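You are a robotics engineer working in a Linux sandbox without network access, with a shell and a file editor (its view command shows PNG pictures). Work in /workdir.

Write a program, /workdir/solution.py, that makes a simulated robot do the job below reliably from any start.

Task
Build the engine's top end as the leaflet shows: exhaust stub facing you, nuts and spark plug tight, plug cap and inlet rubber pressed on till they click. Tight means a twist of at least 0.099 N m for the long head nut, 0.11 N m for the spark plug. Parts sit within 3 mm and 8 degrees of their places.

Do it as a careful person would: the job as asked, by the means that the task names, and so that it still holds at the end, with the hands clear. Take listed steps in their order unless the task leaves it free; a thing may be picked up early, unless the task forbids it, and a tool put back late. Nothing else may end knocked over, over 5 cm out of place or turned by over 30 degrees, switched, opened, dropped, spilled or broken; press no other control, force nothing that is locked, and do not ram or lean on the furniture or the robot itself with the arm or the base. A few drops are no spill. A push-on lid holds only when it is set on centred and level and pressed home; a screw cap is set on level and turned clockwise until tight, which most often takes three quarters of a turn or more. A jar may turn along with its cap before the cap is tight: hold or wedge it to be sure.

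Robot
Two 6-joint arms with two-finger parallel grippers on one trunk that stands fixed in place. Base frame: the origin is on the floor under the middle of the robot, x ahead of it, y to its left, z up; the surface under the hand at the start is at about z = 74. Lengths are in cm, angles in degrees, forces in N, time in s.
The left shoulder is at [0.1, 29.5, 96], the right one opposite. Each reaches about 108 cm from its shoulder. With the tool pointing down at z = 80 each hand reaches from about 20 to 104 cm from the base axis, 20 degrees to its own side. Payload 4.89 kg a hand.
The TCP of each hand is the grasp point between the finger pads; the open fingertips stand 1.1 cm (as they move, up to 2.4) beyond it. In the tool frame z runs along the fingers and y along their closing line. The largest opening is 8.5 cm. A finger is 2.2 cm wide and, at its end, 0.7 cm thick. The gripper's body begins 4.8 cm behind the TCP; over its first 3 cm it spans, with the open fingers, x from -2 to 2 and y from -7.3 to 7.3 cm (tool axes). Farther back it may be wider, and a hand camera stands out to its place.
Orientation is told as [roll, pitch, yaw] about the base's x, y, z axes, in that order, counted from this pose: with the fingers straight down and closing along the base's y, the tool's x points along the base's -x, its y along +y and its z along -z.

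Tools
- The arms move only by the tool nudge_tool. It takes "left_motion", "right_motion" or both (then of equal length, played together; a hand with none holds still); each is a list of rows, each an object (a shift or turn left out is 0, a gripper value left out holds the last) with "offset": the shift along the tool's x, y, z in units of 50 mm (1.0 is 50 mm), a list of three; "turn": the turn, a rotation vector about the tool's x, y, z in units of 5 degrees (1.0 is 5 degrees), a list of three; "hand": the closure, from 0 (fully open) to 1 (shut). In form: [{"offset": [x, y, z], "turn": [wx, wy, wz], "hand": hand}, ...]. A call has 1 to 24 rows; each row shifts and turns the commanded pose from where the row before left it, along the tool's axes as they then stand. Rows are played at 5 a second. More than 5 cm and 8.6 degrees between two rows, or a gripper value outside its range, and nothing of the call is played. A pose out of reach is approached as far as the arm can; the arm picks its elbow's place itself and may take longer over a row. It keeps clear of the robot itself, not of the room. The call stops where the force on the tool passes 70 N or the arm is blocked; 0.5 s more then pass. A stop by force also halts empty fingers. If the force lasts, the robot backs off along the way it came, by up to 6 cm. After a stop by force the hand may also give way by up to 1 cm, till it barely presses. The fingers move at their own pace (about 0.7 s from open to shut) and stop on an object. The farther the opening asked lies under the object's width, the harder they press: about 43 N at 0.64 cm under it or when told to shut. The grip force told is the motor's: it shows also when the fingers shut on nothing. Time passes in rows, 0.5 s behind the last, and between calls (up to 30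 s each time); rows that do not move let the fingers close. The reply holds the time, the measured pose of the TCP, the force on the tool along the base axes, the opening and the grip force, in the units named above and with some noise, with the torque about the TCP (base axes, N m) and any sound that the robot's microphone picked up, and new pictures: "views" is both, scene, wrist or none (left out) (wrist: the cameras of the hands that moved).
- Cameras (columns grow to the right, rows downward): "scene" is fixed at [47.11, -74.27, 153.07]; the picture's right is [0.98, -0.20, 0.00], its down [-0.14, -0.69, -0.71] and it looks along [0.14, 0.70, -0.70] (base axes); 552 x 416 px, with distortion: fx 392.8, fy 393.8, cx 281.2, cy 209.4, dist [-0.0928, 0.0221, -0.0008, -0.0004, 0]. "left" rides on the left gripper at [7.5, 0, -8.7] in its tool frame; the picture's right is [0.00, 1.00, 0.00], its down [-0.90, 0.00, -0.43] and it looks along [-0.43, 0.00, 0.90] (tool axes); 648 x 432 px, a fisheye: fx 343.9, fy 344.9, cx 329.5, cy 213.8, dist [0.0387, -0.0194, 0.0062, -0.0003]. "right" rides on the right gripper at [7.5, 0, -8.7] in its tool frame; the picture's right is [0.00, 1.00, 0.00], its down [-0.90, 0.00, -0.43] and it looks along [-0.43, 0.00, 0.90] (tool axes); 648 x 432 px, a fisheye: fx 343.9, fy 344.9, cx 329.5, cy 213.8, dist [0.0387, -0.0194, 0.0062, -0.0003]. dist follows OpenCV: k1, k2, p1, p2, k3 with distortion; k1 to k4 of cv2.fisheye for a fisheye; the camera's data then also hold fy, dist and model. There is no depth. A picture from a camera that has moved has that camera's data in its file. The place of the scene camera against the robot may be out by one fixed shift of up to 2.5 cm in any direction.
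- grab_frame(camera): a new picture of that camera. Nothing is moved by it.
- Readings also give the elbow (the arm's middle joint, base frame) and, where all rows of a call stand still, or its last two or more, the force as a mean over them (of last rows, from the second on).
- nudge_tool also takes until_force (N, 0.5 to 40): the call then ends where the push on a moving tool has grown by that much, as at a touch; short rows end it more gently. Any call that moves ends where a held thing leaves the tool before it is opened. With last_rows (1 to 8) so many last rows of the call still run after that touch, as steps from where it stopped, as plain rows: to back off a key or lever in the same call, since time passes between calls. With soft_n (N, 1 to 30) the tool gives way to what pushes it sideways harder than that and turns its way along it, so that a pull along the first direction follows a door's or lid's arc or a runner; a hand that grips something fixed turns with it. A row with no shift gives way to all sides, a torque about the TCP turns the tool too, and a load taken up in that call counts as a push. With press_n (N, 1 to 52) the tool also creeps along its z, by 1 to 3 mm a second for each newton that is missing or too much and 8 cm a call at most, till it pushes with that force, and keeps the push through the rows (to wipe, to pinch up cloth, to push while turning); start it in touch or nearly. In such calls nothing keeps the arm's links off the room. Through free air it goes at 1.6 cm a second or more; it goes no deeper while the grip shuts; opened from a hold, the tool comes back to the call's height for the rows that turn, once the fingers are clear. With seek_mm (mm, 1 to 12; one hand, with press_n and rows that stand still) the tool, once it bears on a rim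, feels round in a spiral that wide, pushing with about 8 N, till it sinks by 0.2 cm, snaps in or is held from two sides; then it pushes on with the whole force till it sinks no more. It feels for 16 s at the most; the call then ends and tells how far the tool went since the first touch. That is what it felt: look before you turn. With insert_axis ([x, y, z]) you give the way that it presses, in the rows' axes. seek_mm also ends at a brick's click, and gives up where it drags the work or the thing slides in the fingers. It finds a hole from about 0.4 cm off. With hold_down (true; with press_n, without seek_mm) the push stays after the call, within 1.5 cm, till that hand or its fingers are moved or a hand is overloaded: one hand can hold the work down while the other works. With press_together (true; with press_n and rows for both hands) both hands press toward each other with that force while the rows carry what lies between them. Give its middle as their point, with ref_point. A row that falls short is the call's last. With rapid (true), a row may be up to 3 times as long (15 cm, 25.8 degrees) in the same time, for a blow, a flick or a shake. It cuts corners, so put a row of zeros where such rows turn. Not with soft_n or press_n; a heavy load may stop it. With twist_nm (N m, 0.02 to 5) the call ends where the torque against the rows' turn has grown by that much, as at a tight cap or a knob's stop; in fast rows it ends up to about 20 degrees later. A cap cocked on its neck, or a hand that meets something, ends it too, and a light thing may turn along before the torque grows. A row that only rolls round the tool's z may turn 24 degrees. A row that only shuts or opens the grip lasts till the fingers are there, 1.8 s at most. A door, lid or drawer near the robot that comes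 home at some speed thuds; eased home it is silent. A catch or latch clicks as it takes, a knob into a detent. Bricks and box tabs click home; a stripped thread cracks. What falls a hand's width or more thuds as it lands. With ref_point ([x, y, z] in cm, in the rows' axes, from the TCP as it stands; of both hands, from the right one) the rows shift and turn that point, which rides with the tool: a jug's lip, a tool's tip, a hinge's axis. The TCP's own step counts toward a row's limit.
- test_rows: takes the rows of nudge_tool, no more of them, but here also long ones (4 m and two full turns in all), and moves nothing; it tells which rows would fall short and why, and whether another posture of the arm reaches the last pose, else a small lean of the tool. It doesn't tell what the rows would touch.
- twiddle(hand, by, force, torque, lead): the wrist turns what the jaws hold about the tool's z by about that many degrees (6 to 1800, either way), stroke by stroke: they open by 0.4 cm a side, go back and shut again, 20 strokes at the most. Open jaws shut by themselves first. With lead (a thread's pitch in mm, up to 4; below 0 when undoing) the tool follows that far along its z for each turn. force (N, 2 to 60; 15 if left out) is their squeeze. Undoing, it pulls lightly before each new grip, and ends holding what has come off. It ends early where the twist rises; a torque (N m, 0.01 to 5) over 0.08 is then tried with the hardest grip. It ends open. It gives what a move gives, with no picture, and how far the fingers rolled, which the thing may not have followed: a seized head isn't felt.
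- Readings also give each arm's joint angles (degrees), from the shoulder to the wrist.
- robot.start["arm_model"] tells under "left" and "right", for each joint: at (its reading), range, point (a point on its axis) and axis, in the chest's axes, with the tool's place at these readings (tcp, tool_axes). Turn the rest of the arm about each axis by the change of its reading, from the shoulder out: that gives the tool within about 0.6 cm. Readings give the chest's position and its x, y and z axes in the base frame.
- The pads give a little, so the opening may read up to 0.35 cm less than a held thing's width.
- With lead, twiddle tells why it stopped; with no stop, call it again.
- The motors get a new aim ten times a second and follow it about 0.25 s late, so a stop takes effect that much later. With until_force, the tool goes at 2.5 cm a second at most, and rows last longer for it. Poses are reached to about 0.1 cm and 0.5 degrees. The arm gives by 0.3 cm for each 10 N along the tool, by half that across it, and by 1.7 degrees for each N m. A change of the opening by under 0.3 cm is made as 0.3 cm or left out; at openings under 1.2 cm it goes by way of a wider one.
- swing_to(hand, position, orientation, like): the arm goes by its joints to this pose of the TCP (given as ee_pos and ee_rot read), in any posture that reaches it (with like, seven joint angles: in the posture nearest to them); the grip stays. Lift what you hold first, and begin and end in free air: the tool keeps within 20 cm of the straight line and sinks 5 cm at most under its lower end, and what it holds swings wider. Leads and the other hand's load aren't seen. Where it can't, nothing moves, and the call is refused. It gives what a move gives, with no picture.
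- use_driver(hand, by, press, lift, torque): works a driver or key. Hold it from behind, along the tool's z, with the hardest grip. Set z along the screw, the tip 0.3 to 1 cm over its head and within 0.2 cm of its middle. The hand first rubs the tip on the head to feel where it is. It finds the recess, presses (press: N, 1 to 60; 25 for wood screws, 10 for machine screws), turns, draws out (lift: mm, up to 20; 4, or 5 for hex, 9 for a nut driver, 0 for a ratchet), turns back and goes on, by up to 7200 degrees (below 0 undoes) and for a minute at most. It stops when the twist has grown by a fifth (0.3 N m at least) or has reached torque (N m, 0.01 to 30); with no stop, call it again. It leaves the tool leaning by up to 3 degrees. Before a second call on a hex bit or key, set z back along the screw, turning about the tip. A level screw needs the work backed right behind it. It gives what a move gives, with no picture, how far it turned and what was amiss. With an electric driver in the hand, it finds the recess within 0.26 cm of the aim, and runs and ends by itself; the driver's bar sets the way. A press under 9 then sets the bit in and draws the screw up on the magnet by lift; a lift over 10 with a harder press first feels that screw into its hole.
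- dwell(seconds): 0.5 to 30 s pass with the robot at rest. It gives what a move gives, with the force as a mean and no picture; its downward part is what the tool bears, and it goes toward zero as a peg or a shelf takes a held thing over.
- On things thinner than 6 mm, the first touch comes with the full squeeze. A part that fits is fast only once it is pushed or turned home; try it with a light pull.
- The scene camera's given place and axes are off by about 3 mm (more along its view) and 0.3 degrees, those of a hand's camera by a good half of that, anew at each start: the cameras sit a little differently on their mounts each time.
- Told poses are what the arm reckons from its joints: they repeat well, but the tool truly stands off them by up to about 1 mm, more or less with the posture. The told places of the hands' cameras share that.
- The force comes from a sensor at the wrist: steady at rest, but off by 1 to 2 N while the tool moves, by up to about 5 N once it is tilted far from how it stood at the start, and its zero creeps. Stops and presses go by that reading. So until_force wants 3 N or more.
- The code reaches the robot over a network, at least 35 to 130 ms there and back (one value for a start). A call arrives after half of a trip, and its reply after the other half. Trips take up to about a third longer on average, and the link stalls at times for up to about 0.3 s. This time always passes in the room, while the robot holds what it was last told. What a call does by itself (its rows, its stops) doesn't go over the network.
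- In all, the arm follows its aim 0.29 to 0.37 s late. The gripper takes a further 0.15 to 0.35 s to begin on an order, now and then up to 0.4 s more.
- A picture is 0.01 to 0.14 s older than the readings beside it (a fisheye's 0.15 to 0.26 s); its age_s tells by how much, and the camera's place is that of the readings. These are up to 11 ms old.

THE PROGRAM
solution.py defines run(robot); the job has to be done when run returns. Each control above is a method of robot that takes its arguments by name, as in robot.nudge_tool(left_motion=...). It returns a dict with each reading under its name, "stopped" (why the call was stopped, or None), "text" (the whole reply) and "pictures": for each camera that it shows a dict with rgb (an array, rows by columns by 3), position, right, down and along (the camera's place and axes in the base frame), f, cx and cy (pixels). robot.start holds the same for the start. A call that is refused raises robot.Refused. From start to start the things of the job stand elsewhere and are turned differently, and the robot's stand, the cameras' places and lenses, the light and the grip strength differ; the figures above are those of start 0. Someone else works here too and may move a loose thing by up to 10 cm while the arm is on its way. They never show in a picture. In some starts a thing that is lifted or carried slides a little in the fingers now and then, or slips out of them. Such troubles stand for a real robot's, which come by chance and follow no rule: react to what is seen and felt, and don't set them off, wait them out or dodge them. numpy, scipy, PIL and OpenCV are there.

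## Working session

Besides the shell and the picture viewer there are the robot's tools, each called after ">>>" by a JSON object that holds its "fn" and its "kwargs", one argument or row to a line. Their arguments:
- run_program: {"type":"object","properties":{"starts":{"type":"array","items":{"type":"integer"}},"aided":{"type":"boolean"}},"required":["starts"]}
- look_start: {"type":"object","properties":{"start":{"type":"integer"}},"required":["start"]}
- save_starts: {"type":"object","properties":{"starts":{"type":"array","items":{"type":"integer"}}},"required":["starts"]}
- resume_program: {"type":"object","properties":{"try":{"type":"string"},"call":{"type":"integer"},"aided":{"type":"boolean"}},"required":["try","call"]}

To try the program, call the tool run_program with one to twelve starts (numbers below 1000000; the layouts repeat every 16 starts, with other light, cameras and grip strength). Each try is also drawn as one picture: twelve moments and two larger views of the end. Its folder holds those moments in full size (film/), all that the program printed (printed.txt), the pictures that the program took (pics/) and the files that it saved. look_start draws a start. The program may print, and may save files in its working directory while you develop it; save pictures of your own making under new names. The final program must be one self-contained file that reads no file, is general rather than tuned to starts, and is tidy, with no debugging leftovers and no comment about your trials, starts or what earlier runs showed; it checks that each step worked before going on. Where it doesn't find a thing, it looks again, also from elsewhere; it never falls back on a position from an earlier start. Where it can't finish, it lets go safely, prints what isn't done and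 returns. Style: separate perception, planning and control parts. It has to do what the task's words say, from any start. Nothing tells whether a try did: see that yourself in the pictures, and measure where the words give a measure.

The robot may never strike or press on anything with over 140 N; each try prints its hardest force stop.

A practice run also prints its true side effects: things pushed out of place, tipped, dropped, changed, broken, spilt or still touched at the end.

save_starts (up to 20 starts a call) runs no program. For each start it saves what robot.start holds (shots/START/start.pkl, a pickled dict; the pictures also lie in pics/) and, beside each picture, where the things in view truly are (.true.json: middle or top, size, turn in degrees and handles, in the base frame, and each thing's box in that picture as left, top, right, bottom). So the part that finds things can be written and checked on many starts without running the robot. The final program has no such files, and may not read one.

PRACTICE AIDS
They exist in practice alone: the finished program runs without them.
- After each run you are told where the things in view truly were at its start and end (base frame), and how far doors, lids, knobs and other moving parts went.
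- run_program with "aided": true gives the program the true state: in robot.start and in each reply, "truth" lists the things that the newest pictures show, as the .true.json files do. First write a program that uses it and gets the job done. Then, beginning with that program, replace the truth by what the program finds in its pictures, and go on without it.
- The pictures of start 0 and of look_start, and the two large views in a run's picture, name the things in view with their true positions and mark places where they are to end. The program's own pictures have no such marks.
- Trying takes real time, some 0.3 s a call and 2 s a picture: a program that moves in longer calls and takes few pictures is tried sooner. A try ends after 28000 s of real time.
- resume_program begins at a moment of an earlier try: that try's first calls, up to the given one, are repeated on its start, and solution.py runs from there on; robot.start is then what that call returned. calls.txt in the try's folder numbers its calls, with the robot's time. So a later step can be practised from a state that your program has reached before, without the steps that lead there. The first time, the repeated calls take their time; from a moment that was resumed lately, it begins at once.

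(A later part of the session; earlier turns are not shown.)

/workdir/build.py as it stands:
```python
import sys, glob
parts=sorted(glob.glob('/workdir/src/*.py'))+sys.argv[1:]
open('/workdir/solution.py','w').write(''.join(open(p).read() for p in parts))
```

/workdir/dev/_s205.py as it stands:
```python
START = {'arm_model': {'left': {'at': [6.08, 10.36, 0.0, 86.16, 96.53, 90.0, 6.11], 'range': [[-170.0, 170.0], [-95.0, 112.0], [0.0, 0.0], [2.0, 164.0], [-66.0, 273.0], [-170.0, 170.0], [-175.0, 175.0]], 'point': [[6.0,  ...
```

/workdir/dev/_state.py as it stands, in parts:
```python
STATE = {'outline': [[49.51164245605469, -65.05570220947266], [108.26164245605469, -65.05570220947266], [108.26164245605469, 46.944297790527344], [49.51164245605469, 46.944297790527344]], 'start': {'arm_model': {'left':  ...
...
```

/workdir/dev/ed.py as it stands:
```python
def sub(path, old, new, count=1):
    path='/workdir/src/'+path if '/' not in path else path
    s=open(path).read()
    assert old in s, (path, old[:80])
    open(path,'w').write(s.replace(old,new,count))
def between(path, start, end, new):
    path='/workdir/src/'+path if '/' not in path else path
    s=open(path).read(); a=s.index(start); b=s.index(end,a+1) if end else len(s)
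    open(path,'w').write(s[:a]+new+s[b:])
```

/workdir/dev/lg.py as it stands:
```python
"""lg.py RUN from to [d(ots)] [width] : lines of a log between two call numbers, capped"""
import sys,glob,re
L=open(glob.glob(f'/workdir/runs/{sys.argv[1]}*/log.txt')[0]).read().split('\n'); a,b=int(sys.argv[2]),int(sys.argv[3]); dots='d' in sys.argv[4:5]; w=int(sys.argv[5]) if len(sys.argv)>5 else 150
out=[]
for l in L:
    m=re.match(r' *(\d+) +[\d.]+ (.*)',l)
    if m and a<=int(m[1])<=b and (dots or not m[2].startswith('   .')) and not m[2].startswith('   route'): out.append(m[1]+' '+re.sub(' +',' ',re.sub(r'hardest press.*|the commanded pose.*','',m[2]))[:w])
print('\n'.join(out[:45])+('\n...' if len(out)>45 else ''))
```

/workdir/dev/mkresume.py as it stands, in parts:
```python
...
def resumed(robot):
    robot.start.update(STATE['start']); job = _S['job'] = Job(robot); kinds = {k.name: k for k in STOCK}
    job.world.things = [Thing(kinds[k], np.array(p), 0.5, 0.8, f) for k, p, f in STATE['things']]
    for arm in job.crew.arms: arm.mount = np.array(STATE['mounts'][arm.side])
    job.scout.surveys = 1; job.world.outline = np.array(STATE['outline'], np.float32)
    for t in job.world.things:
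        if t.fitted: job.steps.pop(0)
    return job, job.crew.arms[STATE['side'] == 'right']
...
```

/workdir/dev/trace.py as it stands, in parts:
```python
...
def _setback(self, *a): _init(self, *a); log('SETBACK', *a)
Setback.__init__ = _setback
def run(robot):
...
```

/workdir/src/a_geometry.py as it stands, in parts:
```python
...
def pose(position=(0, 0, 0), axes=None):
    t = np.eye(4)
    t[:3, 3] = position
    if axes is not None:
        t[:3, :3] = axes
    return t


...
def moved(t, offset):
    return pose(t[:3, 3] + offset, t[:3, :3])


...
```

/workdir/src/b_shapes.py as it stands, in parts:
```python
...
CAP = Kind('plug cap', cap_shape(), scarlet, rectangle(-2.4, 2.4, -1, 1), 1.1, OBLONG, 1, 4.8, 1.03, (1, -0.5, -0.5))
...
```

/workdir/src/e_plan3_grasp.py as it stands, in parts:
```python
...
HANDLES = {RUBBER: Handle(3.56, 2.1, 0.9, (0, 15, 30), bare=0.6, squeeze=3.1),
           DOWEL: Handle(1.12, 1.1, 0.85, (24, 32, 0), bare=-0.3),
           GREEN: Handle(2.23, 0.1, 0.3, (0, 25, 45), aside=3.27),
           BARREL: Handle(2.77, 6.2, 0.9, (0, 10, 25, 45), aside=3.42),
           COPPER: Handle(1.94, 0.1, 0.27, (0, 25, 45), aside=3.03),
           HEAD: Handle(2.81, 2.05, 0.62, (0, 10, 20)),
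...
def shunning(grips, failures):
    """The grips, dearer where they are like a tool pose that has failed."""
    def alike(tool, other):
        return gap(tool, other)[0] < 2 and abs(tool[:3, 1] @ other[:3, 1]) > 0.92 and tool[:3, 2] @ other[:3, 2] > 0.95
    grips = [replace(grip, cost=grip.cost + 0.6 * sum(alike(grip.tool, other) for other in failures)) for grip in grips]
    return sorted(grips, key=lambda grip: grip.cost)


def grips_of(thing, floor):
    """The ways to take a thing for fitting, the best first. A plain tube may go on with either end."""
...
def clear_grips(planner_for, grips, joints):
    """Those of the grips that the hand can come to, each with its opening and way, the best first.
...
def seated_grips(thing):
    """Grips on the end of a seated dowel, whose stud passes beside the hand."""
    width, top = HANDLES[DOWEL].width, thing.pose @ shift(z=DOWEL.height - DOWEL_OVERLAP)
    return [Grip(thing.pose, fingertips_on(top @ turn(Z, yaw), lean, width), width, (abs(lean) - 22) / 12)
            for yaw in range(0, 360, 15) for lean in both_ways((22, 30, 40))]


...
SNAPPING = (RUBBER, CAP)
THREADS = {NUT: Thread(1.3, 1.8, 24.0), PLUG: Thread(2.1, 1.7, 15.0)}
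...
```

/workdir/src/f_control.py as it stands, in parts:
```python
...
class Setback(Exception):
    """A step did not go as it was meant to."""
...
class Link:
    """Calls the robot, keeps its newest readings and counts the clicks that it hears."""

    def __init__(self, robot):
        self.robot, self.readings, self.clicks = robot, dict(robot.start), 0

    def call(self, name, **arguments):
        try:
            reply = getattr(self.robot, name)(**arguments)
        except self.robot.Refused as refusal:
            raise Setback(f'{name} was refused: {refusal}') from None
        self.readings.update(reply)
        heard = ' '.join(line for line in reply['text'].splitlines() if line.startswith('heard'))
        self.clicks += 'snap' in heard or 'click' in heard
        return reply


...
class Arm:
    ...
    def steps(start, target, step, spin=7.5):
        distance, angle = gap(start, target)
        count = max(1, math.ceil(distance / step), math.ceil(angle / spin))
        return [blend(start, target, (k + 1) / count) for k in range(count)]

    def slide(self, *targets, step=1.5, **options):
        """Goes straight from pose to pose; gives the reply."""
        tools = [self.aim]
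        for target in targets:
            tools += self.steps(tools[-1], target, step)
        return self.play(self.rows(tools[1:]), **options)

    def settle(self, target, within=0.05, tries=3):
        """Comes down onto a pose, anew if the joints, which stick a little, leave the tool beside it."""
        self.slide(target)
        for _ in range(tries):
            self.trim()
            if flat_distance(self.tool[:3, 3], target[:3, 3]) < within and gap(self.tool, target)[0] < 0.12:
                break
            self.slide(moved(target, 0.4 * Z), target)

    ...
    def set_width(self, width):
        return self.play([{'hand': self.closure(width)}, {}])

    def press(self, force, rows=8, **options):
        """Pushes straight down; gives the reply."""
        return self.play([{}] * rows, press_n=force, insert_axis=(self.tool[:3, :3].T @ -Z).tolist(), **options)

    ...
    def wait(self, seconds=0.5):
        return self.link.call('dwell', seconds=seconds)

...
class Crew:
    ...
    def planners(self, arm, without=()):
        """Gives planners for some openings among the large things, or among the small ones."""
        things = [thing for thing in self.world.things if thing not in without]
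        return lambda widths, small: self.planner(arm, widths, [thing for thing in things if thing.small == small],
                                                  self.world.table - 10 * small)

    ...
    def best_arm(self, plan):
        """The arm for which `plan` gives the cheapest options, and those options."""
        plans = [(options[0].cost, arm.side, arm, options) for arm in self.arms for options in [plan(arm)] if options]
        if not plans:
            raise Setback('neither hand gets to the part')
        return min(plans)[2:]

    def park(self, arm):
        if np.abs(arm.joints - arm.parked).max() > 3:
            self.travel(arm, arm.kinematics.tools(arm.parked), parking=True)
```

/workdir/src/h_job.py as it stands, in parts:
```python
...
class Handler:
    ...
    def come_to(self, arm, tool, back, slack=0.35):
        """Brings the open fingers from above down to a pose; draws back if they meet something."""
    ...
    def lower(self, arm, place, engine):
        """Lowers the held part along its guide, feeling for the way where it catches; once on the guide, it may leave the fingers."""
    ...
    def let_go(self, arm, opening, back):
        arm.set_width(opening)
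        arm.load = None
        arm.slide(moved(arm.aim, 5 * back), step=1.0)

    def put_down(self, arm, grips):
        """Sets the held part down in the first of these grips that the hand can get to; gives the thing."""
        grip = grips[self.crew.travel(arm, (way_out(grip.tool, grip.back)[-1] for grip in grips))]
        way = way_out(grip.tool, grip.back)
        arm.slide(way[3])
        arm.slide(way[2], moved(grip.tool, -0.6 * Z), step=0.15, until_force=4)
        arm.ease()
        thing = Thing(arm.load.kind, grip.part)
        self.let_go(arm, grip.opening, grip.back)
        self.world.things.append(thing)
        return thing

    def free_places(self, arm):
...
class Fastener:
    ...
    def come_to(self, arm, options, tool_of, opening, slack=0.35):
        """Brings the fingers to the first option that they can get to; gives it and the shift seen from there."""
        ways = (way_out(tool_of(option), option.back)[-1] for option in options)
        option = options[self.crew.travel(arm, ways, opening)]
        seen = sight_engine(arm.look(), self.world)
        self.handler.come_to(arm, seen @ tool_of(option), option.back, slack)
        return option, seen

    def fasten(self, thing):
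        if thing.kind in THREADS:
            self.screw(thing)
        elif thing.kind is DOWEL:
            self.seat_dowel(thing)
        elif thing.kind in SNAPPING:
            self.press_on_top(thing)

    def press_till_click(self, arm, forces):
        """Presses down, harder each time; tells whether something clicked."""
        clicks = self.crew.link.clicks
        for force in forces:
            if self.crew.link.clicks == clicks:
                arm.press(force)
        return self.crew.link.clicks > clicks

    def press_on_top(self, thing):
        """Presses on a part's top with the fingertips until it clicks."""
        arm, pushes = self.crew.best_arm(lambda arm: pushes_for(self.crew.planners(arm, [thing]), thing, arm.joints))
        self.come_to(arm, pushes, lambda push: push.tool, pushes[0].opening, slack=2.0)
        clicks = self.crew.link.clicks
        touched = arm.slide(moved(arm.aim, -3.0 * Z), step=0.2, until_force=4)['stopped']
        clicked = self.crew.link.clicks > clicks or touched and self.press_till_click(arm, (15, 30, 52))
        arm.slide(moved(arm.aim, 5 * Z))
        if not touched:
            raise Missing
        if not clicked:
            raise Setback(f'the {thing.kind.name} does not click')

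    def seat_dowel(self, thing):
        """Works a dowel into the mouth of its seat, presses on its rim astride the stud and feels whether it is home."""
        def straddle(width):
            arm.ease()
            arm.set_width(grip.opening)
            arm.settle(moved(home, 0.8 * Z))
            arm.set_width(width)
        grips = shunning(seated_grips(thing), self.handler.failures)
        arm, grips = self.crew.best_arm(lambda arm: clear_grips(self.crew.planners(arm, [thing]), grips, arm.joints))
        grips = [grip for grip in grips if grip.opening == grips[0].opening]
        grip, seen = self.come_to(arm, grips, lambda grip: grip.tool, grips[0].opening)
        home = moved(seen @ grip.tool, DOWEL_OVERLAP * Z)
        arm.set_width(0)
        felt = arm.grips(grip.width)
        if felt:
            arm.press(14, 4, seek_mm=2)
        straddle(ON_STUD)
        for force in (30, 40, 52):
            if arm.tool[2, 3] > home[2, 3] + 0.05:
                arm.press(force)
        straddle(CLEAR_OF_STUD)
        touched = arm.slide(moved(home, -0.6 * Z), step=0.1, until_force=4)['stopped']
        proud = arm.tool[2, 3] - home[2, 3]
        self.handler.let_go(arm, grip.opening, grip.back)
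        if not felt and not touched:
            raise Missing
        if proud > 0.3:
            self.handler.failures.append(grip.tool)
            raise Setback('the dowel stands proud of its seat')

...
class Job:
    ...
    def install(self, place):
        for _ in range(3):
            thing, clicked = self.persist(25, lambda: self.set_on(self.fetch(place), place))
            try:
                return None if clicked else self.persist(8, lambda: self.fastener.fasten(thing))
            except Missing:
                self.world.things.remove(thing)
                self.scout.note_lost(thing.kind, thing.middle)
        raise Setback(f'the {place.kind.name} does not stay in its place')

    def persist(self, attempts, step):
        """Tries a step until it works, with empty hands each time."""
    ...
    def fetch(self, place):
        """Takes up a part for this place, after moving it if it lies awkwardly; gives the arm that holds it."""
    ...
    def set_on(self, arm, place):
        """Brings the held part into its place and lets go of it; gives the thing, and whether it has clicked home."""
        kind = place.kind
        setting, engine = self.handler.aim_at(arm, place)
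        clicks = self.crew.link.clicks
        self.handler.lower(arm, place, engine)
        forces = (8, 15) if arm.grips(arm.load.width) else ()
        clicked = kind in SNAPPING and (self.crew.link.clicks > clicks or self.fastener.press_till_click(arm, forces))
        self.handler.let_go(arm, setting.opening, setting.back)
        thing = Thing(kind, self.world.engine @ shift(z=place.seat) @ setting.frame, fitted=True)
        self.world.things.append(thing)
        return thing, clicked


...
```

```bash
cd /workdir; grep -n "clicks" src/*.py | cut -c1-170; python3 - <<'E'
exec(open('dev/ed.py').read())
sub('src/f_control.py','''keeps its newest readings and counts the clicks that it hears."""''','''keeps its newest readings and notes when it hears a click."""''')
sub('src/f_control.py','self.robot, self.readings, self.clicks = robot, dict(robot.start), 0','self.robot, self.readings, self.clicked = robot, dict(robot.start), False')
sub('src/f_control.py',"self.clicks += 'snap' in heard or 'click' in heard","self.clicked |= 'snap' in heard or 'click' in heard")
sub('src/h_job.py','''    def fasten(self, thing):
        if thing.kind in THREADS:''','''    def come_round(self, thing, grips):
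        """Brings the open fingers of the better arm round a part in its place; gives the arm, the grip and the shift seen."""
        arm, grips = self.crew.best_arm(lambda arm: clear_grips(self.crew.planners(arm, [thing]), grips, arm.joints))
        grips = [grip for grip in grips if grip.opening == grips[0].opening]
        return (arm, *self.come_to(arm, grips, lambda grip: grip.tool, grips[0].opening))

    def fasten(self, thing):
        if thing.kind in THREADS:''')
sub('src/h_job.py','''        elif thing.kind in SNAPPING:
            self.press_on_top(thing)

    def press_till_click(self, arm, forces):
        """Presses down, harder each time; tells whether something clicked."""
        clicks = self.crew.link.clicks
        for force in forces:
            if self.crew.link.clicks == clicks:
                arm.press(force)
        return self.crew.link.clicks > clicks
''','''        elif thing.kind in SNAPPING and not self.crew.link.clicked:
            self.press_on_top(thing)
            if not self.crew.link.clicked and not self.holds_fast(thing):
                raise Setback(f'the {thing.kind.name} does not click')

    def press_till_click(self, arm, forces):
        """Presses down, harder each time, until something has clicked."""
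        for force in forces:
            if not self.crew.link.clicked:
                arm.press(force)
''')
sub('src/h_job.py','''        clicks = self.crew.link.clicks
        touched = arm.slide(moved(arm.aim, -3.0 * Z), step=0.2, until_force=4)['stopped']
        clicked = self.crew.link.clicks > clicks or touched and self.press_till_click(arm, (15, 30, 52))
        arm.slide(moved(arm.aim, 5 * Z))
        if not touched:
            raise Missing
        if not clicked:
            raise Setback(f'the {thing.kind.name} does not click')
''','''        touched = arm.slide(moved(arm.aim, -3.0 * Z), step=0.2, until_force=4)['stopped']
        if touched:
            self.press_till_click(arm, (15, 30, 52))
        arm.slide(moved(arm.aim, 5 * Z))
        if not touched:
            raise Missing

    def holds_fast(self, thing):
        """Tries a part with a light pull; one that comes along is set back."""
        arm, grip, _ = self.come_round(thing, grips_of(thing, self.world.table))
        squeeze, fast = HANDLES[thing.kind].squeeze, False
        arm.set_width(squeeze)
        arm.wait()
        if arm.grips(squeeze or grip.width, grip.width):
            slack = arm.force[2]
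            for _ in range(12):
                arm.slide(moved(arm.aim, 0.05 * Z))
                arm.wait()
                fast = arm.force[2] < slack - 3
                if fast:
                    break
            arm.press(8)
        self.handler.let_go(arm, grip.opening, grip.back)
        return fast
''')
sub('src/h_job.py','''        grips = shunning(seated_grips(thing), self.handler.failures)
        arm, grips = self.crew.best_arm(lambda arm: clear_grips(self.crew.planners(arm, [thing]), grips, arm.joints))
        grips = [grip for grip in grips if grip.opening == grips[0].opening]
        grip, seen = self.come_to(arm, grips, lambda grip: grip.tool, grips[0].opening)
''','''        arm, grip, seen = self.come_round(thing, shunning(seated_grips(thing), self.handler.failures))
''')
sub('src/h_job.py','''            thing, clicked = self.persist(25, lambda: self.set_on(self.fetch(place), place))
            try:
                return None if clicked else self.persist(8, lambda: self.fastener.fasten(thing))''','''            thing = self.persist(25, lambda: self.set_on(self.fetch(place), place))
            try:
                return self.persist(8, lambda: self.fastener.fasten(thing))''')
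sub('src/h_job.py','''lets go of it; gives the thing, and whether it has clicked home."""''','''lets go of it; gives the thing."""''')
sub('src/h_job.py','''        clicks = self.crew.link.clicks
        self.handler.lower(arm, place, engine)
        forces = (8, 15) if arm.grips(arm.load.width) else ()
        clicked = kind in SNAPPING and (self.crew.link.clicks > clicks or self.fastener.press_till_click(arm, forces))
''','''        self.crew.link.clicked = False
        self.handler.lower(arm, place, engine)
        if kind in SNAPPING and arm.grips(arm.load.width):
            self.fastener.press_till_click(arm, (8, 15))
''')
sub('src/h_job.py','''        return thing, clicked
''','''        return thing
''')
E
grep -n "clicks" src/*.py dev/trace.py dev/chaos.py | cut -c1-170; grep -n "def clear_grips" -A32 src/e_plan3_grasp.py; sed -n 258,280p src/b_shapes.py; cat dev/x42.py; python3 dev/lg.py 039_start96 0 110 n 150 | grep -n "====\|engine v\|again v" | head
```

```text
src/f_control.py:20:    """Calls the robot, keeps its newest readings and counts the clicks that it hears."""
src/f_control.py:23:        self.robot, self.readings, self.clicks = robot, dict(robot.start), 0
src/f_control.py:32:        self.clicks += 'snap' in heard or 'click' in heard
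src/h_job.py:197:        clicks = self.crew.link.clicks
src/h_job.py:199:            if self.crew.link.clicks == clicks:
src/h_job.py:201:        return self.crew.link.clicks > clicks
src/h_job.py:204:        """Presses on a part's top with the fingertips until it clicks."""
src/h_job.py:207:        clicks = self.crew.link.clicks
src/h_job.py:209:        clicked = self.crew.link.clicks > clicks or touched and self.press_till_click(arm, (15, 30, 52))
src/h_job.py:429:        clicks = self.crew.link.clicks
src/h_job.py:432:        clicked = kind in SNAPPING and (self.crew.link.clicks > clicks or self.fastener.press_till_click(arm, forces))
src/h_job.py:210:        """Presses on a part's top with the fingertips until it clicks."""
155:def clear_grips(planner_for, grips, joints):
156-    """Those of the grips that the hand can come to, each with its opening and way, the best first.
157-
158-    planner_for(widths, small) gives a planner for these openings among the large things, or among the small ones.
159-    """
160-    found = []
161-    for (width, span), play in itertools.product({(grip.width, grip.span) for grip in grips}, (1.4, 0.8)):
162-        options = [replace(grip, opening=min((span or width) + play, FULL_OPENING), back=back) for grip in grips
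163-                   if grip.span == span for back in ([Z] if grip.tool[2, 2] < -0.99 else [Z, -grip.tool[:3, 2]])]
164-        ways = [way_out(grip.tool, grip.back) for grip in options]
165-        rooms, postures = rooms_along(planner_for((width, options[0].opening), False), ways)
166-        good = np.flatnonzero(rooms.min(1) > -0.06)
167-        if len(good):
168-            crowding = rooms_along(planner_for((options[0].opening,), True), np.take(ways, good, 0))[0].min(1)
169-            for i, beside in zip(good, crowding):
170-                options[i].cost += (2 * max(0, 0.5 - rooms[i, 1:].min()) + 0.5 * (rooms[i, 0] < 0) + 0.3 * (play < 1)
171-                                    + 1.5 * ramp(-beside, -0.4, 0.2) + 0.5 * strain(postures[i, 0])
172-                                    + Planner.length(joints, postures[i, -1]) / 1500)
173-                found.append(options[i])
174-    return sorted(found, key=lambda grip: grip.cost)
175-
176-
177-@dataclass
178-class Setting:
179-    frame: np.ndarray   # the part's pose on the crankcase, at height 0
180-    opening: float
181-    back: np.ndarray
182-    cost: float
183-
184-    def tool(self, engine, height, hold):
185-        return engine @ shift(z=height) @ self.frame @ inverse(hold)
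186-
187-
    """Where a part belongs on the crankcase. The heights are those of the part's foot."""
    kind: Kind
    spot: tuple
    entry: float     # here it meets what guides it
    release: float   # here it is let go
    seat: float      # here it is home
    slack: float     # this much above `release` it is as good as down


MIDDLE = (0.0, 0.0)
LEAFLET_STEPS = [Place(RUBBER, SPIGOT, SPIGOT_TOP, SPIGOT_FOOT, SPIGOT_FOOT, 0.75),
                 *(Place(DOWEL, stud, STUD_TOP, 14.7, 13.3, 0.5) for stud in DOWEL_STUDS),
                 Place(GREEN, MIDDLE, STUD_TOP, PISTON_TOP + 0.45, DECK, 0.5),
                 Place(BARREL, MIDDLE, STUD_TOP, 13.9, 14.0, 0.5),
                 Place(COPPER, MIDDLE, STUD_TOP, 21.15, 20.8, 0.3),
                 Place(HEAD, MIDDLE, STUD_TOP, 20.9, 21.0, 0.4),
                 *(Place(WASHER, stud, STUD_TOP, 22.85, 22.2, 0.25) for stud in STUDS),
                 *(Place(NUT, stud, STUD_TOP, 22.9, 22.4, 0.55) for stud in STUDS),
                 Place(PLUG, MIDDLE, 23.56, 22.6, 22.36, 0.65),
                 Place(CAP, MIDDLE, 28.26, 25.0, 25.0, 1.5)]
import numpy as np
from scipy.spatial.transform import Rotation as R
S='right'
def axes(r): return R.from_euler('xyz',r[S+'_ee_rot'],degrees=True).as_matrix()@np.diag([-1.,1,-1])
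def cl(w): return float(np.interp(w, [0, 0.83, 1.73, 2.52, 4.25, 6.44, 8.53], [1, 0.9, 0.8, 0.7, 0.5, 0.25, 0]))
def run(robot):
    r=robot.start; A=axes(r); p0=np.array(r[S+'_ee_pos']); aim=p0.copy(); print(p0,r[S+'_ee_rot'])
    def play(rows,**k):
        nonlocal aim
        r=robot.nudge_tool(**{S+'_motion':rows},**k)
        if r['stopped'] or 'press_n' in k: aim=np.array(r[S+'_ee_pos'])
        return r
    def go(ts,**k):
        nonlocal aim
        rows=[]
        for t in ts: rows.append({'offset':(A.T@(t-aim)/5).tolist()}); aim=np.array(t,float)
        return play(rows,**k)
    def sh(r): 
        e=np.array(r[S+'_ee_pos'])-p0; return '(%+.2f %+.2f|%+.2f w%.2f g%.0f F%.0f)'%(e[0],e[1],e[2]+.8,r[S+'_width'],r[S+'_grasp_force'],r[S+'_contact_force'][2])
    for w in (0.95,0.85,0.76,0.68):
        o=[sh(play([{'hand':cl(w)},{}]))]
        o.append(sh(go([p0+(0,0,-.1*k) for k in range(1,15)],until_force=4)))
        for f in (12,20,30,40,52):
            r=play([{}]*6,press_n=f,insert_axis=(A.T@[0,0,-1]).tolist()); o.append(sh(r))
            if r[S+'_width']>1.08: break
        print(w,' '.join(o))
        go([aim+(0,0,.035*r[S+'_contact_force'][2])]); r=play([{'hand':cl(2.5)},{}]); aim=np.array(r[S+'_ee_pos'])
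        r=go([p0+(0,0,.5),p0+(0,0,.4),p0]); aim=np.array(r[S+'_ee_pos']); r=go([p0+(0,0,.4),p0])
16:30 ==== inlet rubber (0.0, -9.82)
21:39 again v13 s0.81/0.79 d[-0. -0.05 0. ]
24:50 engine v15 d[ 0.01 -0.08] at [69.47 3. ]
28:62 engine v16 d[ 0.01 -0.06] at [69.47 2.98]
30:68 ==== dowel (-2.9, 2.9)
35:77 again v19 s0.80/0.89 d[0. 0.02 0. ]
38:90 engine v21 d[ 0.02 -0.04] at [69.48 2.96]
42:101 engine v22 d[ 0.03 -0.03] at [69.49 2.96]
```

```bash
cd /workdir; sed -i 's/Setback.__init__ = _setback/Setback.__init__ = _setback/' dev/trace.py; cat > dev/x53.py <<'E'

_call3 = Link.call
def call3(self, name, **kw):
    r = _call3(self, name, **kw); self.clicked = False
    return r
Link.call = call3
def run(robot):
    job, arm = resumed(robot); place = job.steps[0]
    try:
        arm = job.fetch(place)
        keep = job.fastener.press_till_click; job.fastener.press_till_click = lambda *a: None
        thing = job.set_on(arm, place)
        print('unpressed: fast =', job.fastener.holds_fast(thing))
        job.fastener.press_till_click = keep
        job.fastener.fasten(thing); print('fastened while deaf')
        print('again: fast =', job.fastener.holds_fast(thing))
    except Exception: print(traceback.format_exc()[-900:])
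E
python3 dev/lg.py 039_start96 25 45 n 150; python3 dev/mkresume.py 039_start96 11 /workdir/dev/x53.py
```

```text
30 detect crankcase v[9, 10]: [69.47 3.03 73.91] c0.23 s0.68; [77.37 34.21 73.99] c0.16 s0.17
30 detect leaflet v[9, 10]: [91.33 1.97 74.01] c0.23 s0.71; [59.18 18.29 74. ] c0.07 s0.17
30 detect washer board v[9, 10]: [ 72.51 -35.63 73.95] c0.77 s0.93; [80.83 30.65 73.96] c0.30 s0.39
30 detect gasket rack v[9, 10]: [74.74 30.2 73.87] c0.57 s0.75; [ 62.87 -38.57 73.99] c0.41 s0.27
30 detect barrel v[9, 10]: [55.54 16.46 77.29] c0.49 s0.95 z1.00; [54.52 35.19 77.39] c0.26 s0.22 z1.00
30 detect head v[9, 10]: [55.66 35.27 75.21] c0.49 s0.86 z1.00
30 detect green gasket v[9, 10]: [76.45 23.39 75.71] c0.59 s0.92 z1.00
30 detect copper gasket v[9, 10]: [73.09 36.96 75.77] c0.36 s0.92 z1.00
30 detect inlet rubber v[9, 10]: [ 62.53 -16.22 75.44] c0.54 s0.94 z1.00; [61.06 1.38 75.8 ] c0.16 s0.34 z0.00; [93.44 24.43 75.8 ] c0.10 s0.26 z-0.00
30 detect plug cap v[9, 10]: [ 59.25 -40.51 75.92] c0.69 s0.82 z-0.00
30 detect head nut v[9, 10]: [56.84 -8.51 74.6 ] c0.63 s0.78 z-0.00; [83.3 -4.03 74.63] c0.64 s0.72 z-0.00; [ 50.72 -21.3 74.63] c0.59 s0.72 z-0.00; [78.
30 detect spark plug v[9, 10]: [60.84 2.49 74.99] c0.49 s0.71 z-0.00; [ 68.78 -36.52 75.94] c0.13 s0.42 z-0.00; [ 67.79 -32.26 75.95] c0.15 s0.34 z-0.00;
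30 detect washer v[9, 10]: [ 67.37 -27.77 75.79] c0.32 s0.89 z1.00; [ 68.14 -33.2 75.8 ] c0.32 s0.86 z1.00; [ 68.93 -38.63 75.8 ] c0.33 s0.84 z1.00; [ 69
30 detect dowel v[9, 10]: [ 78.28 -27.15 75.69] c0.57 s0.76 z1.00; [ 45.81 -21.45 74.8 ] c0.52 s0.67 z1.00; [87.61 -9.86 74.59] c0.13 s0.53 z0.00; [ 72.8
30 ==== inlet rubber (0.0, -9.82)
30 plan right cost 0.13 lean 0 open 5.0 direct True
36 detect inlet rubber v[11, 12]: [ 62.56 -16.19 75.44] c0.55 s0.79 z1.00
36 plan right cost 0.06 lean 0 open 5.0 direct True
36 -- pick [ 62.56 -16.19 75.44] z1.00
39 again v13 s0.81/0.79 d[-0. -0.05 0. ]Traceback (most recent call last):
  File "/workdir/dev/mkresume.py", line 8, in <module>
    st = pickle.load(open(f'/workdir/shots/{s}/start.pkl', 'rb'))
                     ~~~~^^^^^^^^^^^^^^^^^^^^^^^^^^^^^^^^^^^^^^^
FileNotFoundError: [Errno 2] No such file or directory: '/workdir/shots/96/start.pkl'
```

>>> {"fn": "save_starts", "kwargs": {
  "starts": [96]
}}

```text
shots/96: start.pkl, pics/000_scene.true.json, pics/000_right.true.json, pics/000_left.true.json
```

```bash
cd /workdir; python3 dev/mkresume.py 039_start96 11 /workdir/dev/x53.py
```

```text
outline [[44.0, 47.0], [44.0, -65.0], [103.0, -65.0], [103.0, 47.0]]
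resume 039_start96 call 33
```

>>> {"fn": "resume_program", "kwargs": {
  "try": "039_start96",
  "call": 33,
  "aided": true
}}

```text
start 96: the program ran to its end; ended at 239 s after 99 calls; force stops 0; side effects: none; picture: runs/048_start96/film.png
truly, at the start (base frame, cm): green base gasket middle [76.5, 23.3, 75.8], turned -76.0 degrees; copper head gasket middle [73.1, 36.9, 75.8], turned -76.0 degrees; cylinder barrel middle [54.4, 16.9, 77.4], turned -113.0 degrees; cylinder head middle [55.7, 35.2, 75.3], turned 46.0 degrees; dowel sleeve middle [78.3, -27.1, 75.7], turned 19.0 degrees; dowel sleeve middle [45.9, -21.7, 74.8], turned 155.0 degrees; head washer middle [67.4, -27.7, 75.8], turned -82.0 degrees; head washer middle [68.2, -33.2, 75.8], turned -82.0 degrees; head washer middle [69.0, -38.6, 75.8], turned -82.0 degrees; head washer middle [69.8, -44.1, 75.8], turned -82.0 degrees; long head nut middle [50.8, -21.2, 74.6], turned 38.0 degrees; long head nut middle [78.8, -5.7, 74.6], turned -177.0 degrees; long head nut middle [56.9, -8.5, 74.6], turned 151.0 degrees; long head nut middle [83.3, -4.0, 74.6], turned 151.0 degrees; spark plug middle [60.9, 2.5, 75.0], turned 165.0 degrees; red plug cap middle [59.4, -40.5, 75.9], turned -47.0 degrees
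truly, at the end (base frame, cm): green base gasket middle [76.5, 23.3, 75.8], turned -76.0 degrees; copper head gasket middle [73.1, 36.9, 75.8], turned -76.0 degrees; cylinder barrel middle [54.4, 16.9, 77.4], turned -113.0 degrees; cylinder head middle [55.7, 35.2, 75.3], turned 46.0 degrees; dowel sleeve middle [78.3, -27.1, 75.7], turned 19.0 degrees; dowel sleeve middle [45.9, -21.7, 74.8], turned 155.0 degrees; head washer middle [67.4, -27.7, 75.8], turned -82.0 degrees; head washer middle [68.2, -33.2, 75.8], turned -82.0 degrees; head washer middle [69.0, -38.6, 75.8], turned -82.0 degrees; head washer middle [69.8, -44.1, 75.8], turned -82.0 degrees; long head nut middle [50.8, -21.2, 74.6], turned 38.0 degrees; long head nut middle [78.8, -5.7, 74.6], turned -177.0 degrees; long head nut middle [56.9, -8.5, 74.6], turned 151.0 degrees; long head nut middle [83.3, -4.0, 74.6], turned 151.0 degrees; spark plug middle [60.9, 2.5, 75.0], turned 165.0 degrees; red plug cap middle [59.4, -40.5, 75.9], turned -47.0 degrees
unpressed: fast = False
fastened while deaf
again: fast = True
```

```bash
cd /workdir; tail -50 runs/048_start96/log.txt | cut -c1-170; cat dev/_state.py | cut -c1-400 | head -5; grep -n "class World" -A45 src/*.py | cut -d- -f3- | head -70
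```

```text
   0    0.0 plan right cost 0.07 lean 0 open 5.0 direct True
   1   86.3    . r 5  [ 64.58 -21.14  82.76] w 8.53 g 0.1 F [ 0.2 -2.3 -1.2] Tz -0.02 
   4   92.6    . r 20  [ 64.28 -20.05  83.41] w 8.53 g 0.1 F [ 0.2 -1.7  0. ] Tz -0.05 
   6   93.7 detect inlet rubber v[1, 2]: [ 62.56 -16.18  75.47] c0.56 s0.81 z1.00
   6   93.7 plan right cost 0.06 lean 0 open 5.0 direct True
   6   93.7 -- pick [ 62.56 -16.18  75.47] z1.00
   7  101.6    . r 9  [ 62.56 -16.15  83.3 ] w 4.91 g 0.0 F [ 0.2  0.1 -0.1] Tz -0.01 
   9  102.8 again v3 s0.82/0.81 d[-0. -0. -0.]
  11  106.4    . r 7 {'until_force': 5} [ 62.58 -16.14  77.46] w 4.91 g 0.0 F [0.4 0.1 0.5] Tz 0.03 
  12  107.9    . r 2  [ 62.58 -16.14  77.49] w 3.23 g 2.6 F [0.4 0.1 1.2] Tz 0.03 
  16  112.0 held v4 s0.76 n190 d[ 0.   -0.01 -0.  ] a0.6
  19  120.0 held v5 s0.82 n192 d[ 0. -0.  0.] a0.1
  19  120.0 engine v5 d[ 0.02 -0.08] at [69.47  3.  ]
  20  122.0 aimed lean 1 err [ 0.04  0.03 -0.01]
  21  124.3    . r 8 {'until_force': 4} [69.48 -6.83 89.84] w 3.53 g 13.0 F [-0.1  0.2 -0.2] Tz 0.03 
  22  126.2    . r 11 {'until_force': 3} [69.46 -6.73 89.86] w 3.53 g 13.0 F [-0.1 -0.7  0.5] Tz 0.02 stopped in row 6 (right hand): TOUCH
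  23  127.2 lowered [ 0.04  0.01 12.44]
  24  128.7    . r 2  [69.5  -6.88 89.96] w 4.56 g 0.1 F [-0.1  0.   0.2] Tz -0.01 
  26  134.2    . r 5  [69.43 -6.85 95.31] w 4.96 g 0.2 F [ 0.2  0.1 -0.5] Tz -0.01 
  28  135.3 engine v6 d[ 0.   -0.07] at [69.47  2.97]
  30  139.0    . r 7 {'until_force': 5} [69.49 -6.9  89.52] w 4.96 g 0.1 F [0.  0.  0.1] Tz 0.02 
  31  141.1    . r 2  [69.47 -6.88 89.56] w 3.49 g 12.0 F [1.4 2.6 1.5] Tz 0.02 
  57  169.2    . r 8 {'press_n': 8} [69.49 -6.86 89.52] w 3.49 g 12.5 F [0.2 1.6 7.8] Tz 0.01 
  58  171.1    . r 2  [69.48 -6.85 89.54] w 4.91 g 0.0 F [-0.3  0.1  0.1] Tz 0.0 
  59  172.8 -- press_on_top
  60  174.8    . r 5  [69.47 -6.86 98.67] w 2.25 g 0.1 F [ 0.2  0.4 -0.4] Tz -0.01 
  62  175.9 engine v7 d[ 0.02 -0.03] at [69.48  2.97]
  64  179.6    . r 7 {'until_force': 5} [69.45 -6.89 92.94] w 2.25 g 0.0 F [-0.1 -0.3  0.1] Tz 0.02 
  65  182.1    . r 15 {'until_force': 4} [69.44 -6.89 91.52] w 2.25 g 0.2 F [-0.2 -0.1  1.2] Tz 0.03 stopped in row 9 (right hand): TOUCH
  66  184.4    . r 8 {'press_n': 15} [69.47 -6.89 91.49] w 2.25 g 0.6 F [-1.1  0.7 16.2] Tz 0.03 
  67  186.7    . r 8 {'press_n': 30} [69.43 -6.8  91.39] w 2.29 g 2.0 F [-5.6 -1.1 30.5] Tz 0.02 heard: snap
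  68  189.0    . r 8 {'press_n': 52} [69.45 -6.77 91.38] w 2.35 g 5.8 F [-8.2 -2.  51.2] Tz -0.04 
  69  190.1    . r 4  [69.43 -6.91 91.58] w 2.16 g 0.0 F [0.1 0.3 0.2] Tz 0.0 stopped in row 3 (right hand): the held thing left the tool; the commanded pose is now the m
  69  190.1 done press_on_top None
  70  194.6    . r 6  [69.46 -6.85 95.3 ] w 4.96 g 0.1 F [-0.1 -0.2 -0.3] Tz -0.01 
  72  195.7 engine v8 d[0.02 0.01] at [69.49  2.97]
  74  199.4    . r 7 {'until_force': 5} [69.54 -6.88 89.49] w 4.96 g 0.1 F [-0.1 -0.3 -0.1] Tz 0.03 
  75  200.9    . r 2  [69.53 -6.83 89.51] w 3.49 g 11.6 F [-0.1 -0.3  0.2] Tz 0.03 
  81  209.3    . r 8 {'press_n': 8} [69.53 -6.83 89.51] w 3.49 g 12.0 F [-3.5 -1.5  8.6] Tz 0.07 
  82  212.1    . r 2  [69.52 -6.82 89.44] w 4.91 g 0.0 F [-0.2 -0.3  0.3] Tz 0.03 
  84  217.4    . r 5  [69.54 -6.9  95.33] w 4.91 g 0.2 F [-0.1  0.1 -0.2] Tz -0.01 
  86  218.6 engine v9 d[ 0.02 -0.02] at [69.49  2.96]
  88  222.2    . r 7 {'until_force': 5} [69.51 -6.87 89.49] w 4.91 g 0.1 F [0.1 0.  0.5] Tz 0.04 
  89  224.4    . r 2  [69.51 -6.82 89.49] w 3.49 g 12.1 F [2.1 3.1 0.7] Tz 0.02 
  97  234.8    . r 8 {'press_n': 8} [69.5  -6.82 89.48] w 3.44 g 11.8 F [-0.4  1.2  9. ] Tz 0.08 
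  98  237.5    . r 2  [69.48 -6.82 89.38] w 5.0 g 0.2 F [0.  0.  0.6] Tz 0.02 

STATE = {'outline': [[44.46665954589844, 46.77790069580078], [44.46665954589844, -64.97208404541016], [103.21664428710938, -64.97208404541016], [103.21664428710938, 46.77790069580078]], 'start': {'arm_model': {'left': {'at': [9.69, 6.56, 0.0, 84.53, 91.1, 89.98, 9.7], 'range': [[-170.0, 170.0], [-95.0, 112.0], [0.0, 0.0], [2.0, 164.0], [-66.0, 273.0], [-170.0, 170.0], [-175.0, 175.0]], 'point': [[

def resumed(robot):
    robot.start.update(STATE['start']); job = _S['job'] = Job(robot); kinds = {k.name: k for k in STOCK}
src/d_find.py:37:class World:
    """What is known of the table and the things on it."""

    def __init__(self, table):
        self.table, self.outline, self.things = table, None, []
        self.falls = {}  # for each kind, from where a part of it last fell

    def inland(self, spot):
        """How far a spot lies within the table's outline."""
        return np.inf if self.outline is None else cv2.pointPolygonTest(self.outline, (float(spot[0]), float(spot[1])), True)

    @property
    def engine(self):
        return self.loose(ENGINE)[0].pose

    @property
    def ledges(self):
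        """The heights above the table at which a part may stay on the engine, as far as that is built."""
        kinds = [thing.kind for thing in self.things if thing.fitted]
        return (22.2, 22.85, 23.55) if HEAD in kinds else (20.8, 21.3) if BARREL in kinds else (DECK, PISTON_TOP)

    def loose(self, kind):
        return [thing for thing in self.things if thing.kind is kind and not thing.fitted]

    def placed(self, without=()):
        return [(thing.kind.shape, thing.pose) for thing in self.things if thing not in without]

    def relief(self, without=()):
        """All that may hide a thing which lies on the table or on a slab."""
        return [(thing.kind.shape.relief if thing.kind in (ENGINE, BOARD, RACK) else thing.kind.shape, thing.pose)
                for thing in self.things if thing not in without]

    def floor(self, spots):
        """The height of the table, or of the slab on it, at these spots (x, y)."""
        spots = np.asarray(spots, float)[..., :2]
        heights = np.full(spots.shape[:-1], self.table)
        for thing in self.things:
            if thing.kind in (ENGINE, BOARD, RACK):
                local = (spots - thing.pose[:2, 3]) @ thing.pose[:2, :2]
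                on = np.all((local > thing.kind.patch.min(0)) & (local < thing.kind.patch.max(0)), -1)
                heights = np.where(on, self.table + thing.kind.patch_height, heights)
        return heights


class Mosaic:
    """Views laid onto a level grid, in which patches of a kind's colour are looked for."""
```

```bash
cd /workdir; grep -c "held thing left" runs/03[89]*/log.txt | tr '\n' ' '; echo; grep -h -B1 "held thing left" runs/03[89]*/log.txt | cut -c1-150 | head -40; python3 - <<'E'
exec(open('dev/ed.py').read())
sub('src/f_control.py','''    def settle(self, target, within=0.05, tries=3):''','''    def draw_back(self, offset):
        """Takes empty fingers off a part, also if the robot stops them as they lose touch with it."""
        target = moved(self.aim, offset)
        if 'left the tool' in (self.slide(target, step=1.0)['stopped'] or ''):
            self.slide(target, step=1.0)

    def settle(self, target, within=0.05, tries=3):''')
sub('src/h_job.py','''        arm.slide(moved(arm.aim, 5 * back), step=1.0)
''','''        arm.draw_back(5 * back)
''')
sub('src/h_job.py','''        arm.slide(moved(arm.aim, 5 * Z))
        if not touched:''','''        arm.draw_back(5 * Z)
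        if not touched:''')
E
cat > dev/x54.py <<'E'

def run(robot):
    STATE['start'] = START
    job, arm = resumed(robot); arm = job.crew.arms[0]
    try:
        arm.draw_back(4 * Z)
        thing = [t for t in job.world.things if t.kind is CAP][0]; print(thing.fitted, thing.pose[:3, 3])
        job.fastener.fasten(thing); print('fastened; clicked', job.crew.link.clicked)
        for arm in job.crew.arms: job.crew.park(arm)
    except Exception: print(traceback.format_exc()[-900:])
E
grep -o "engine v[0-9]*" runs/039_start109/log.txt | tail -1; ls shots | tr '\n' ' '
```

```text
runs/038_start33/log.txt:3 runs/038_start34/log.txt:6 runs/038_start36/log.txt:3 runs/038_start37/log.txt:4 runs/038_start40/log.txt:0 runs/038_start41/log.txt:2 runs/038_start44/log.txt:1 runs/038_start45/log.txt:4 runs/038_start48/log.txt:1 runs/038_start50/log.txt:0 runs/038_start51/log.txt:2 runs/038_start54/log.txt:0 runs/039_start101/log.txt:0 runs/039_start103/log.txt:2 runs/039_start105/log.txt:2 runs/039_start106/log.txt:0 runs/039_start107/log.txt:0 runs/039_start108/log.txt:0 runs/039_start109/log.txt:4 runs/039_start110/log.txt:7 runs/039_start111/log.txt:3 runs/039_start96/log.txt:1 runs/039_start97/log.txt:0 runs/039_start98/log.txt:0 
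 234  483.0    . l 2  [64.62 18.77 81.66] w 2.77 g 42.3 F [-0.3 -1.7  0.2] Tz -0.05 
 236  485.7    . l 6  [64.65 18.74 87.04] w 0.0 g 34.0 F [ 0.  -0.4 -0.1] Tz -0.02 stopped in row 6 (left hand): the held thing left the tool; the com
--
 564 1151.8 held v83 s0.91 n149 d[ 0.02 -0.01  0.  ] a0.2
 565 1155.3    . r 24  [ 87.43 -27.33  89.81] w 0.0 g 33.8 F [ 0.2  1.8 -0.2] Tz -0.08 stopped in row 9 (right hand): the held thing left the tool; th
 565 1155.3 SETBACK the right arm did not get through (stopped in row 9 (right hand): the held thing left the tool; the commanded pose is now the meas
--
 372  812.3    . r 10 {'until_force': 3} [ 58.53 -50.98  76.59] w 2.99 g 0.0 F [-0.3  0.3  0.9] Tz 0.06 stopped in row 9 (right hand): TOUCH
 374  815.8    . r 2  [ 58.59 -50.9   76.66] w 1.48 g 0.0 F [-0.1 -0.3  2. ] Tz 0.0 stopped in row 2 (right hand): the held thing left the tool; the c
--
 389  847.3    . r 10 {'until_force': 3} [ 58.22 -51.    76.57] w 3.04 g 0.1 F [-0.7  0.2  0.8] Tz 0.07 stopped in row 8 (right hand): TOUCH
 391  850.9    . r 2  [ 58.3  -50.91  76.81] w 1.39 g 0.0 F [-1.1  0.7  2.5] Tz 0.03 stopped in row 2 (right hand): the held thing left the tool; the 
--
 450  965.7    . r 10 {'until_force': 3} [ 58.28 -51.58  76.58] w 3.08 g 0.1 F [-0.7  1.2 -0.1] Tz 0.02 stopped in row 7 (right hand): TOUCH
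 452  969.9    . r 2  [ 58.29 -51.52  76.65] w 1.56 g 0.9 F [-0.2  0.7  1.1] Tz 0.0 stopped in row 2 (right hand): the held thing left the tool; the c
--
 472 1007.4    . r 10 {'until_force': 3} [ 58.35 -51.66  76.59] w 3.04 g 0.1 F [-0.5  1.8  0.5] Tz 0.01 stopped in row 5 (right hand): TOUCH
 474 1011.4    . r 2  [ 58.42 -51.65  76.65] w 1.56 g 3.8 F [-0.7  2.3  0.8] Tz 0.0 stopped in row 2 (right hand): the held thing left the tool; the c
--
 480 1018.2 held v85 s0.78 n69 d[0.12 0.02 0.  ] a0.1
 481 1021.6    . r 24  [ 64.66 -43.5   84.89] w 0.0 g 28.3 F [ 0.1  1.3 -0.9] Tz -0.02 stopped in row 7 (right hand): the held thing left the tool; th
 481 1021.6 SETBACK the right arm did not get through (stopped in row 7 (right hand): the held thing left the tool; the commanded pose is now the meas
--
  41   96.8    . r 7 {'until_force': 5} [ 93.81 -19.61  77.74] w 4.91 g 0.0 F [-0.1  0.1  1. ] Tz -0.04 
  42   98.8    . r 2  [ 93.82 -19.61  77.76] w 3.25 g 1.5 F [0.  0.1 0.4] Tz -0.04 stopped in row 2 (right hand): the held thing left the tool; the co
  44  100.9    . r 8  [ 93.77 -19.69  79.09] w 3.2 g 4.0 F [0.  0.3 0.1] Tz -0.06 stopped in row 3 (right hand): the held thing left the tool; the com
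--
 704 1452.6    . l 2  [ 57.18 -14.44  76.7 ] w 1.51 g 42.3 F [ 0.4 -0.2  0.9] Tz 0.08 
 706 1455.4    . l 6  [ 57.22 -14.44  82.48] w 0.0 g 30.4 F [ 1.   0.  -0.4] Tz 0.05 stopped in row 6 (left hand): the held thing left the tool; the c
--
  41  101.9    . r 7 {'until_force': 5} [100.86 -39.02  77.65] w 4.92 g 0.1 F [1.  0.  0.2] Tz 0.03 
  42  104.1    . r 2  [100.85 -39.03  77.72] w 3.28 g 2.5 F [1.  0.1 0.6] Tz 0.02 stopped in row 2 (right hand): the held thing left the tool; the com
--
 276  596.2 held v44 s0.76 n194 d[ 0.   -0.02  0.  ] a0.3
 277  599.6    . l 24  [86.97 25.47 96.17] w 0.0 g 27.2 F [-0.7 -0.1 -0.1] Tz 0.0 heard: thud | stopped in row 9 (left hand): the held thing left the 
 277  599.6 SETBACK the left arm did not get through (stopped in row 9 (left hand): the held thing left the tool; the commanded pose is now the measur
--
 319  671.9    . l 2  [71.74 38.65 78.03] w 2.81 g 33.9 F [-0.6 -1.4  2.4] Tz -0.02 
 321  674.7    . l 6  [71.74 38.63 83.32] w 0.0 g 20.8 F [-1.1 -1.2  1.4] Tz -0.07 stopped in row 6 (left hand): the held thing left the tool; the com
--
engine v136
0 1 10 11 12 13 14 15 16 17 18 19 2 20 205 21 22 23 24 25 26 27 28 29 3 30 31 32 33 34 35 36 37 38 39 4 40 41 42 43 44 45 46 47 48 49 5 50 51 52 53 54 55 6 7 8 9 96 
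```

>>> {"fn": "save_starts", "kwargs": {
  "starts": [109]
}}

```text
shots/109: start.pkl, pics/000_scene.true.json, pics/000_right.true.json, pics/000_left.true.json
```

```bash
cd /workdir; cat dev/_s205.py dev/x54.py > dev/_x54.py; python3 dev/mkresume.py 039_start109 136 /workdir/dev/_x54.py; python3 - <<'E'
exec(open('/workdir/dev/_state.py').read().split('def resumed')[0])
import numpy as np
for k,p,f in STATE['things']: print(k,np.array(p)[:3,3].round(1),f)
E
```

```text
outline [[60.0, -65.0], [118.0, -65.0], [118.0, 47.0], [60.0, 47.0]]
resume 039_start109 call 1686
crankcase [84.4  3.1 74. ] False
leaflet [108.7  -2.   74. ] False
washer board [ 78.9 -32.5  74. ] False
gasket rack [92.5 26.6 74. ] False
inlet rubber [84.4 -6.7 86. ] True
dowel [81.5  6.  87.3] True
dowel [87.3  0.2 87.3] True
green gasket [84.4  3.1 87.8] True
barrel [84.4  3.1 88. ] True
copper gasket [84.4  3.1 94.8] True
head [84.4  3.1 95. ] True
washer [81.5  6.  96.2] True
washer [87.3  0.2 96.2] True
washer [87.3  6.  96.2] True
washer [81.5  0.2 96.2] True
head nut [81.5  6.  96.4] True
head nut [87.3  0.2 96.4] True
head nut [87.3  6.  96.4] True
head nut [81.5  0.2 96.4] True
spark plug [84.4  3.1 96.3] True
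plug cap [84.4  3.1 99. ] True
```

>>> {"fn": "resume_program", "kwargs": {
  "try": "040_start205",
  "call": 1203,
  "aided": true
}}

```text
start 205: the program ran to its end; ended at 2666 s after 32 calls; force stops 0; side effects: none; picture: runs/050_start205/film.png
truly, at the start (base frame, cm): green base gasket middle [94.9, 20.2, 75.8], turned -68.0 degrees; copper head gasket middle [89.8, 33.2, 75.8], turned -68.0 degrees; cylinder barrel middle [68.8, 11.2, 77.4], turned 84.0 degrees; cylinder head middle [72.1, 30.3, 75.3], turned 112.0 degrees; dowel sleeve middle [64.6, -42.0, 75.7], turned -167.0 degrees; dowel sleeve middle [81.7, -15.1, 74.8], turned 34.0 degrees; head washer middle [75.1, -24.2, 75.8], turned -92.0 degrees; head washer middle [74.9, -29.6, 75.8], turned -92.0 degrees; head washer middle [74.7, -35.1, 75.8], turned -92.0 degrees; head washer middle [74.5, -40.6, 75.8], turned -92.0 degrees; long head nut middle [74.0, -5.3, 74.6], turned 22.0 degrees; long head nut middle [94.8, -7.6, 74.6], turned -126.0 degrees; long head nut middle [78.3, -44.6, 75.5], turned -89.0 degrees; long head nut middle [90.3, -34.9, 75.5], turned -42.0 degrees; spark plug middle [84.8, -34.3, 75.9], turned -2.0 degrees; red plug cap middle [75.6, -14.7, 75.0], turned 136.0 degrees
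truly, at the end (base frame, cm): green base gasket middle [84.5, 2.9, 87.9], turned 0.0 degrees; cylinder barrel middle [83.3, 3.0, 91.4], turned -90.0 degrees; cylinder head middle [84.4, 3.0, 96.3], turned -90.0 degrees; head washer middle [87.4, 0.1, 96.3], turned 90.0 degrees; head washer middle [87.4, 5.8, 96.3], turned 74.0 degrees; head washer middle [81.6, 0.1, 96.3], turned 90.0 degrees; head washer middle [81.6, 5.9, 96.3], turned 88.0 degrees; long head nut middle [87.4, 5.9, 97.8], turned -103.0 degrees; long head nut middle [81.6, 5.9, 97.8], turned -90.0 degrees; long head nut middle [87.4, 0.1, 97.8], turned -102.0 degrees; long head nut middle [81.6, 0.1, 97.8], turned -101.0 degrees; spark plug middle [84.4, 3.0, 99.3], turned -92.0 degrees; red plug cap middle [84.4, 3.0, 101.5], turned -131.0 degrees; inlet rubber middle [84.5, -6.8, 87.5], turned 151.0 degrees
True [84.42  3.13 98.99]
fastened; clicked False
```

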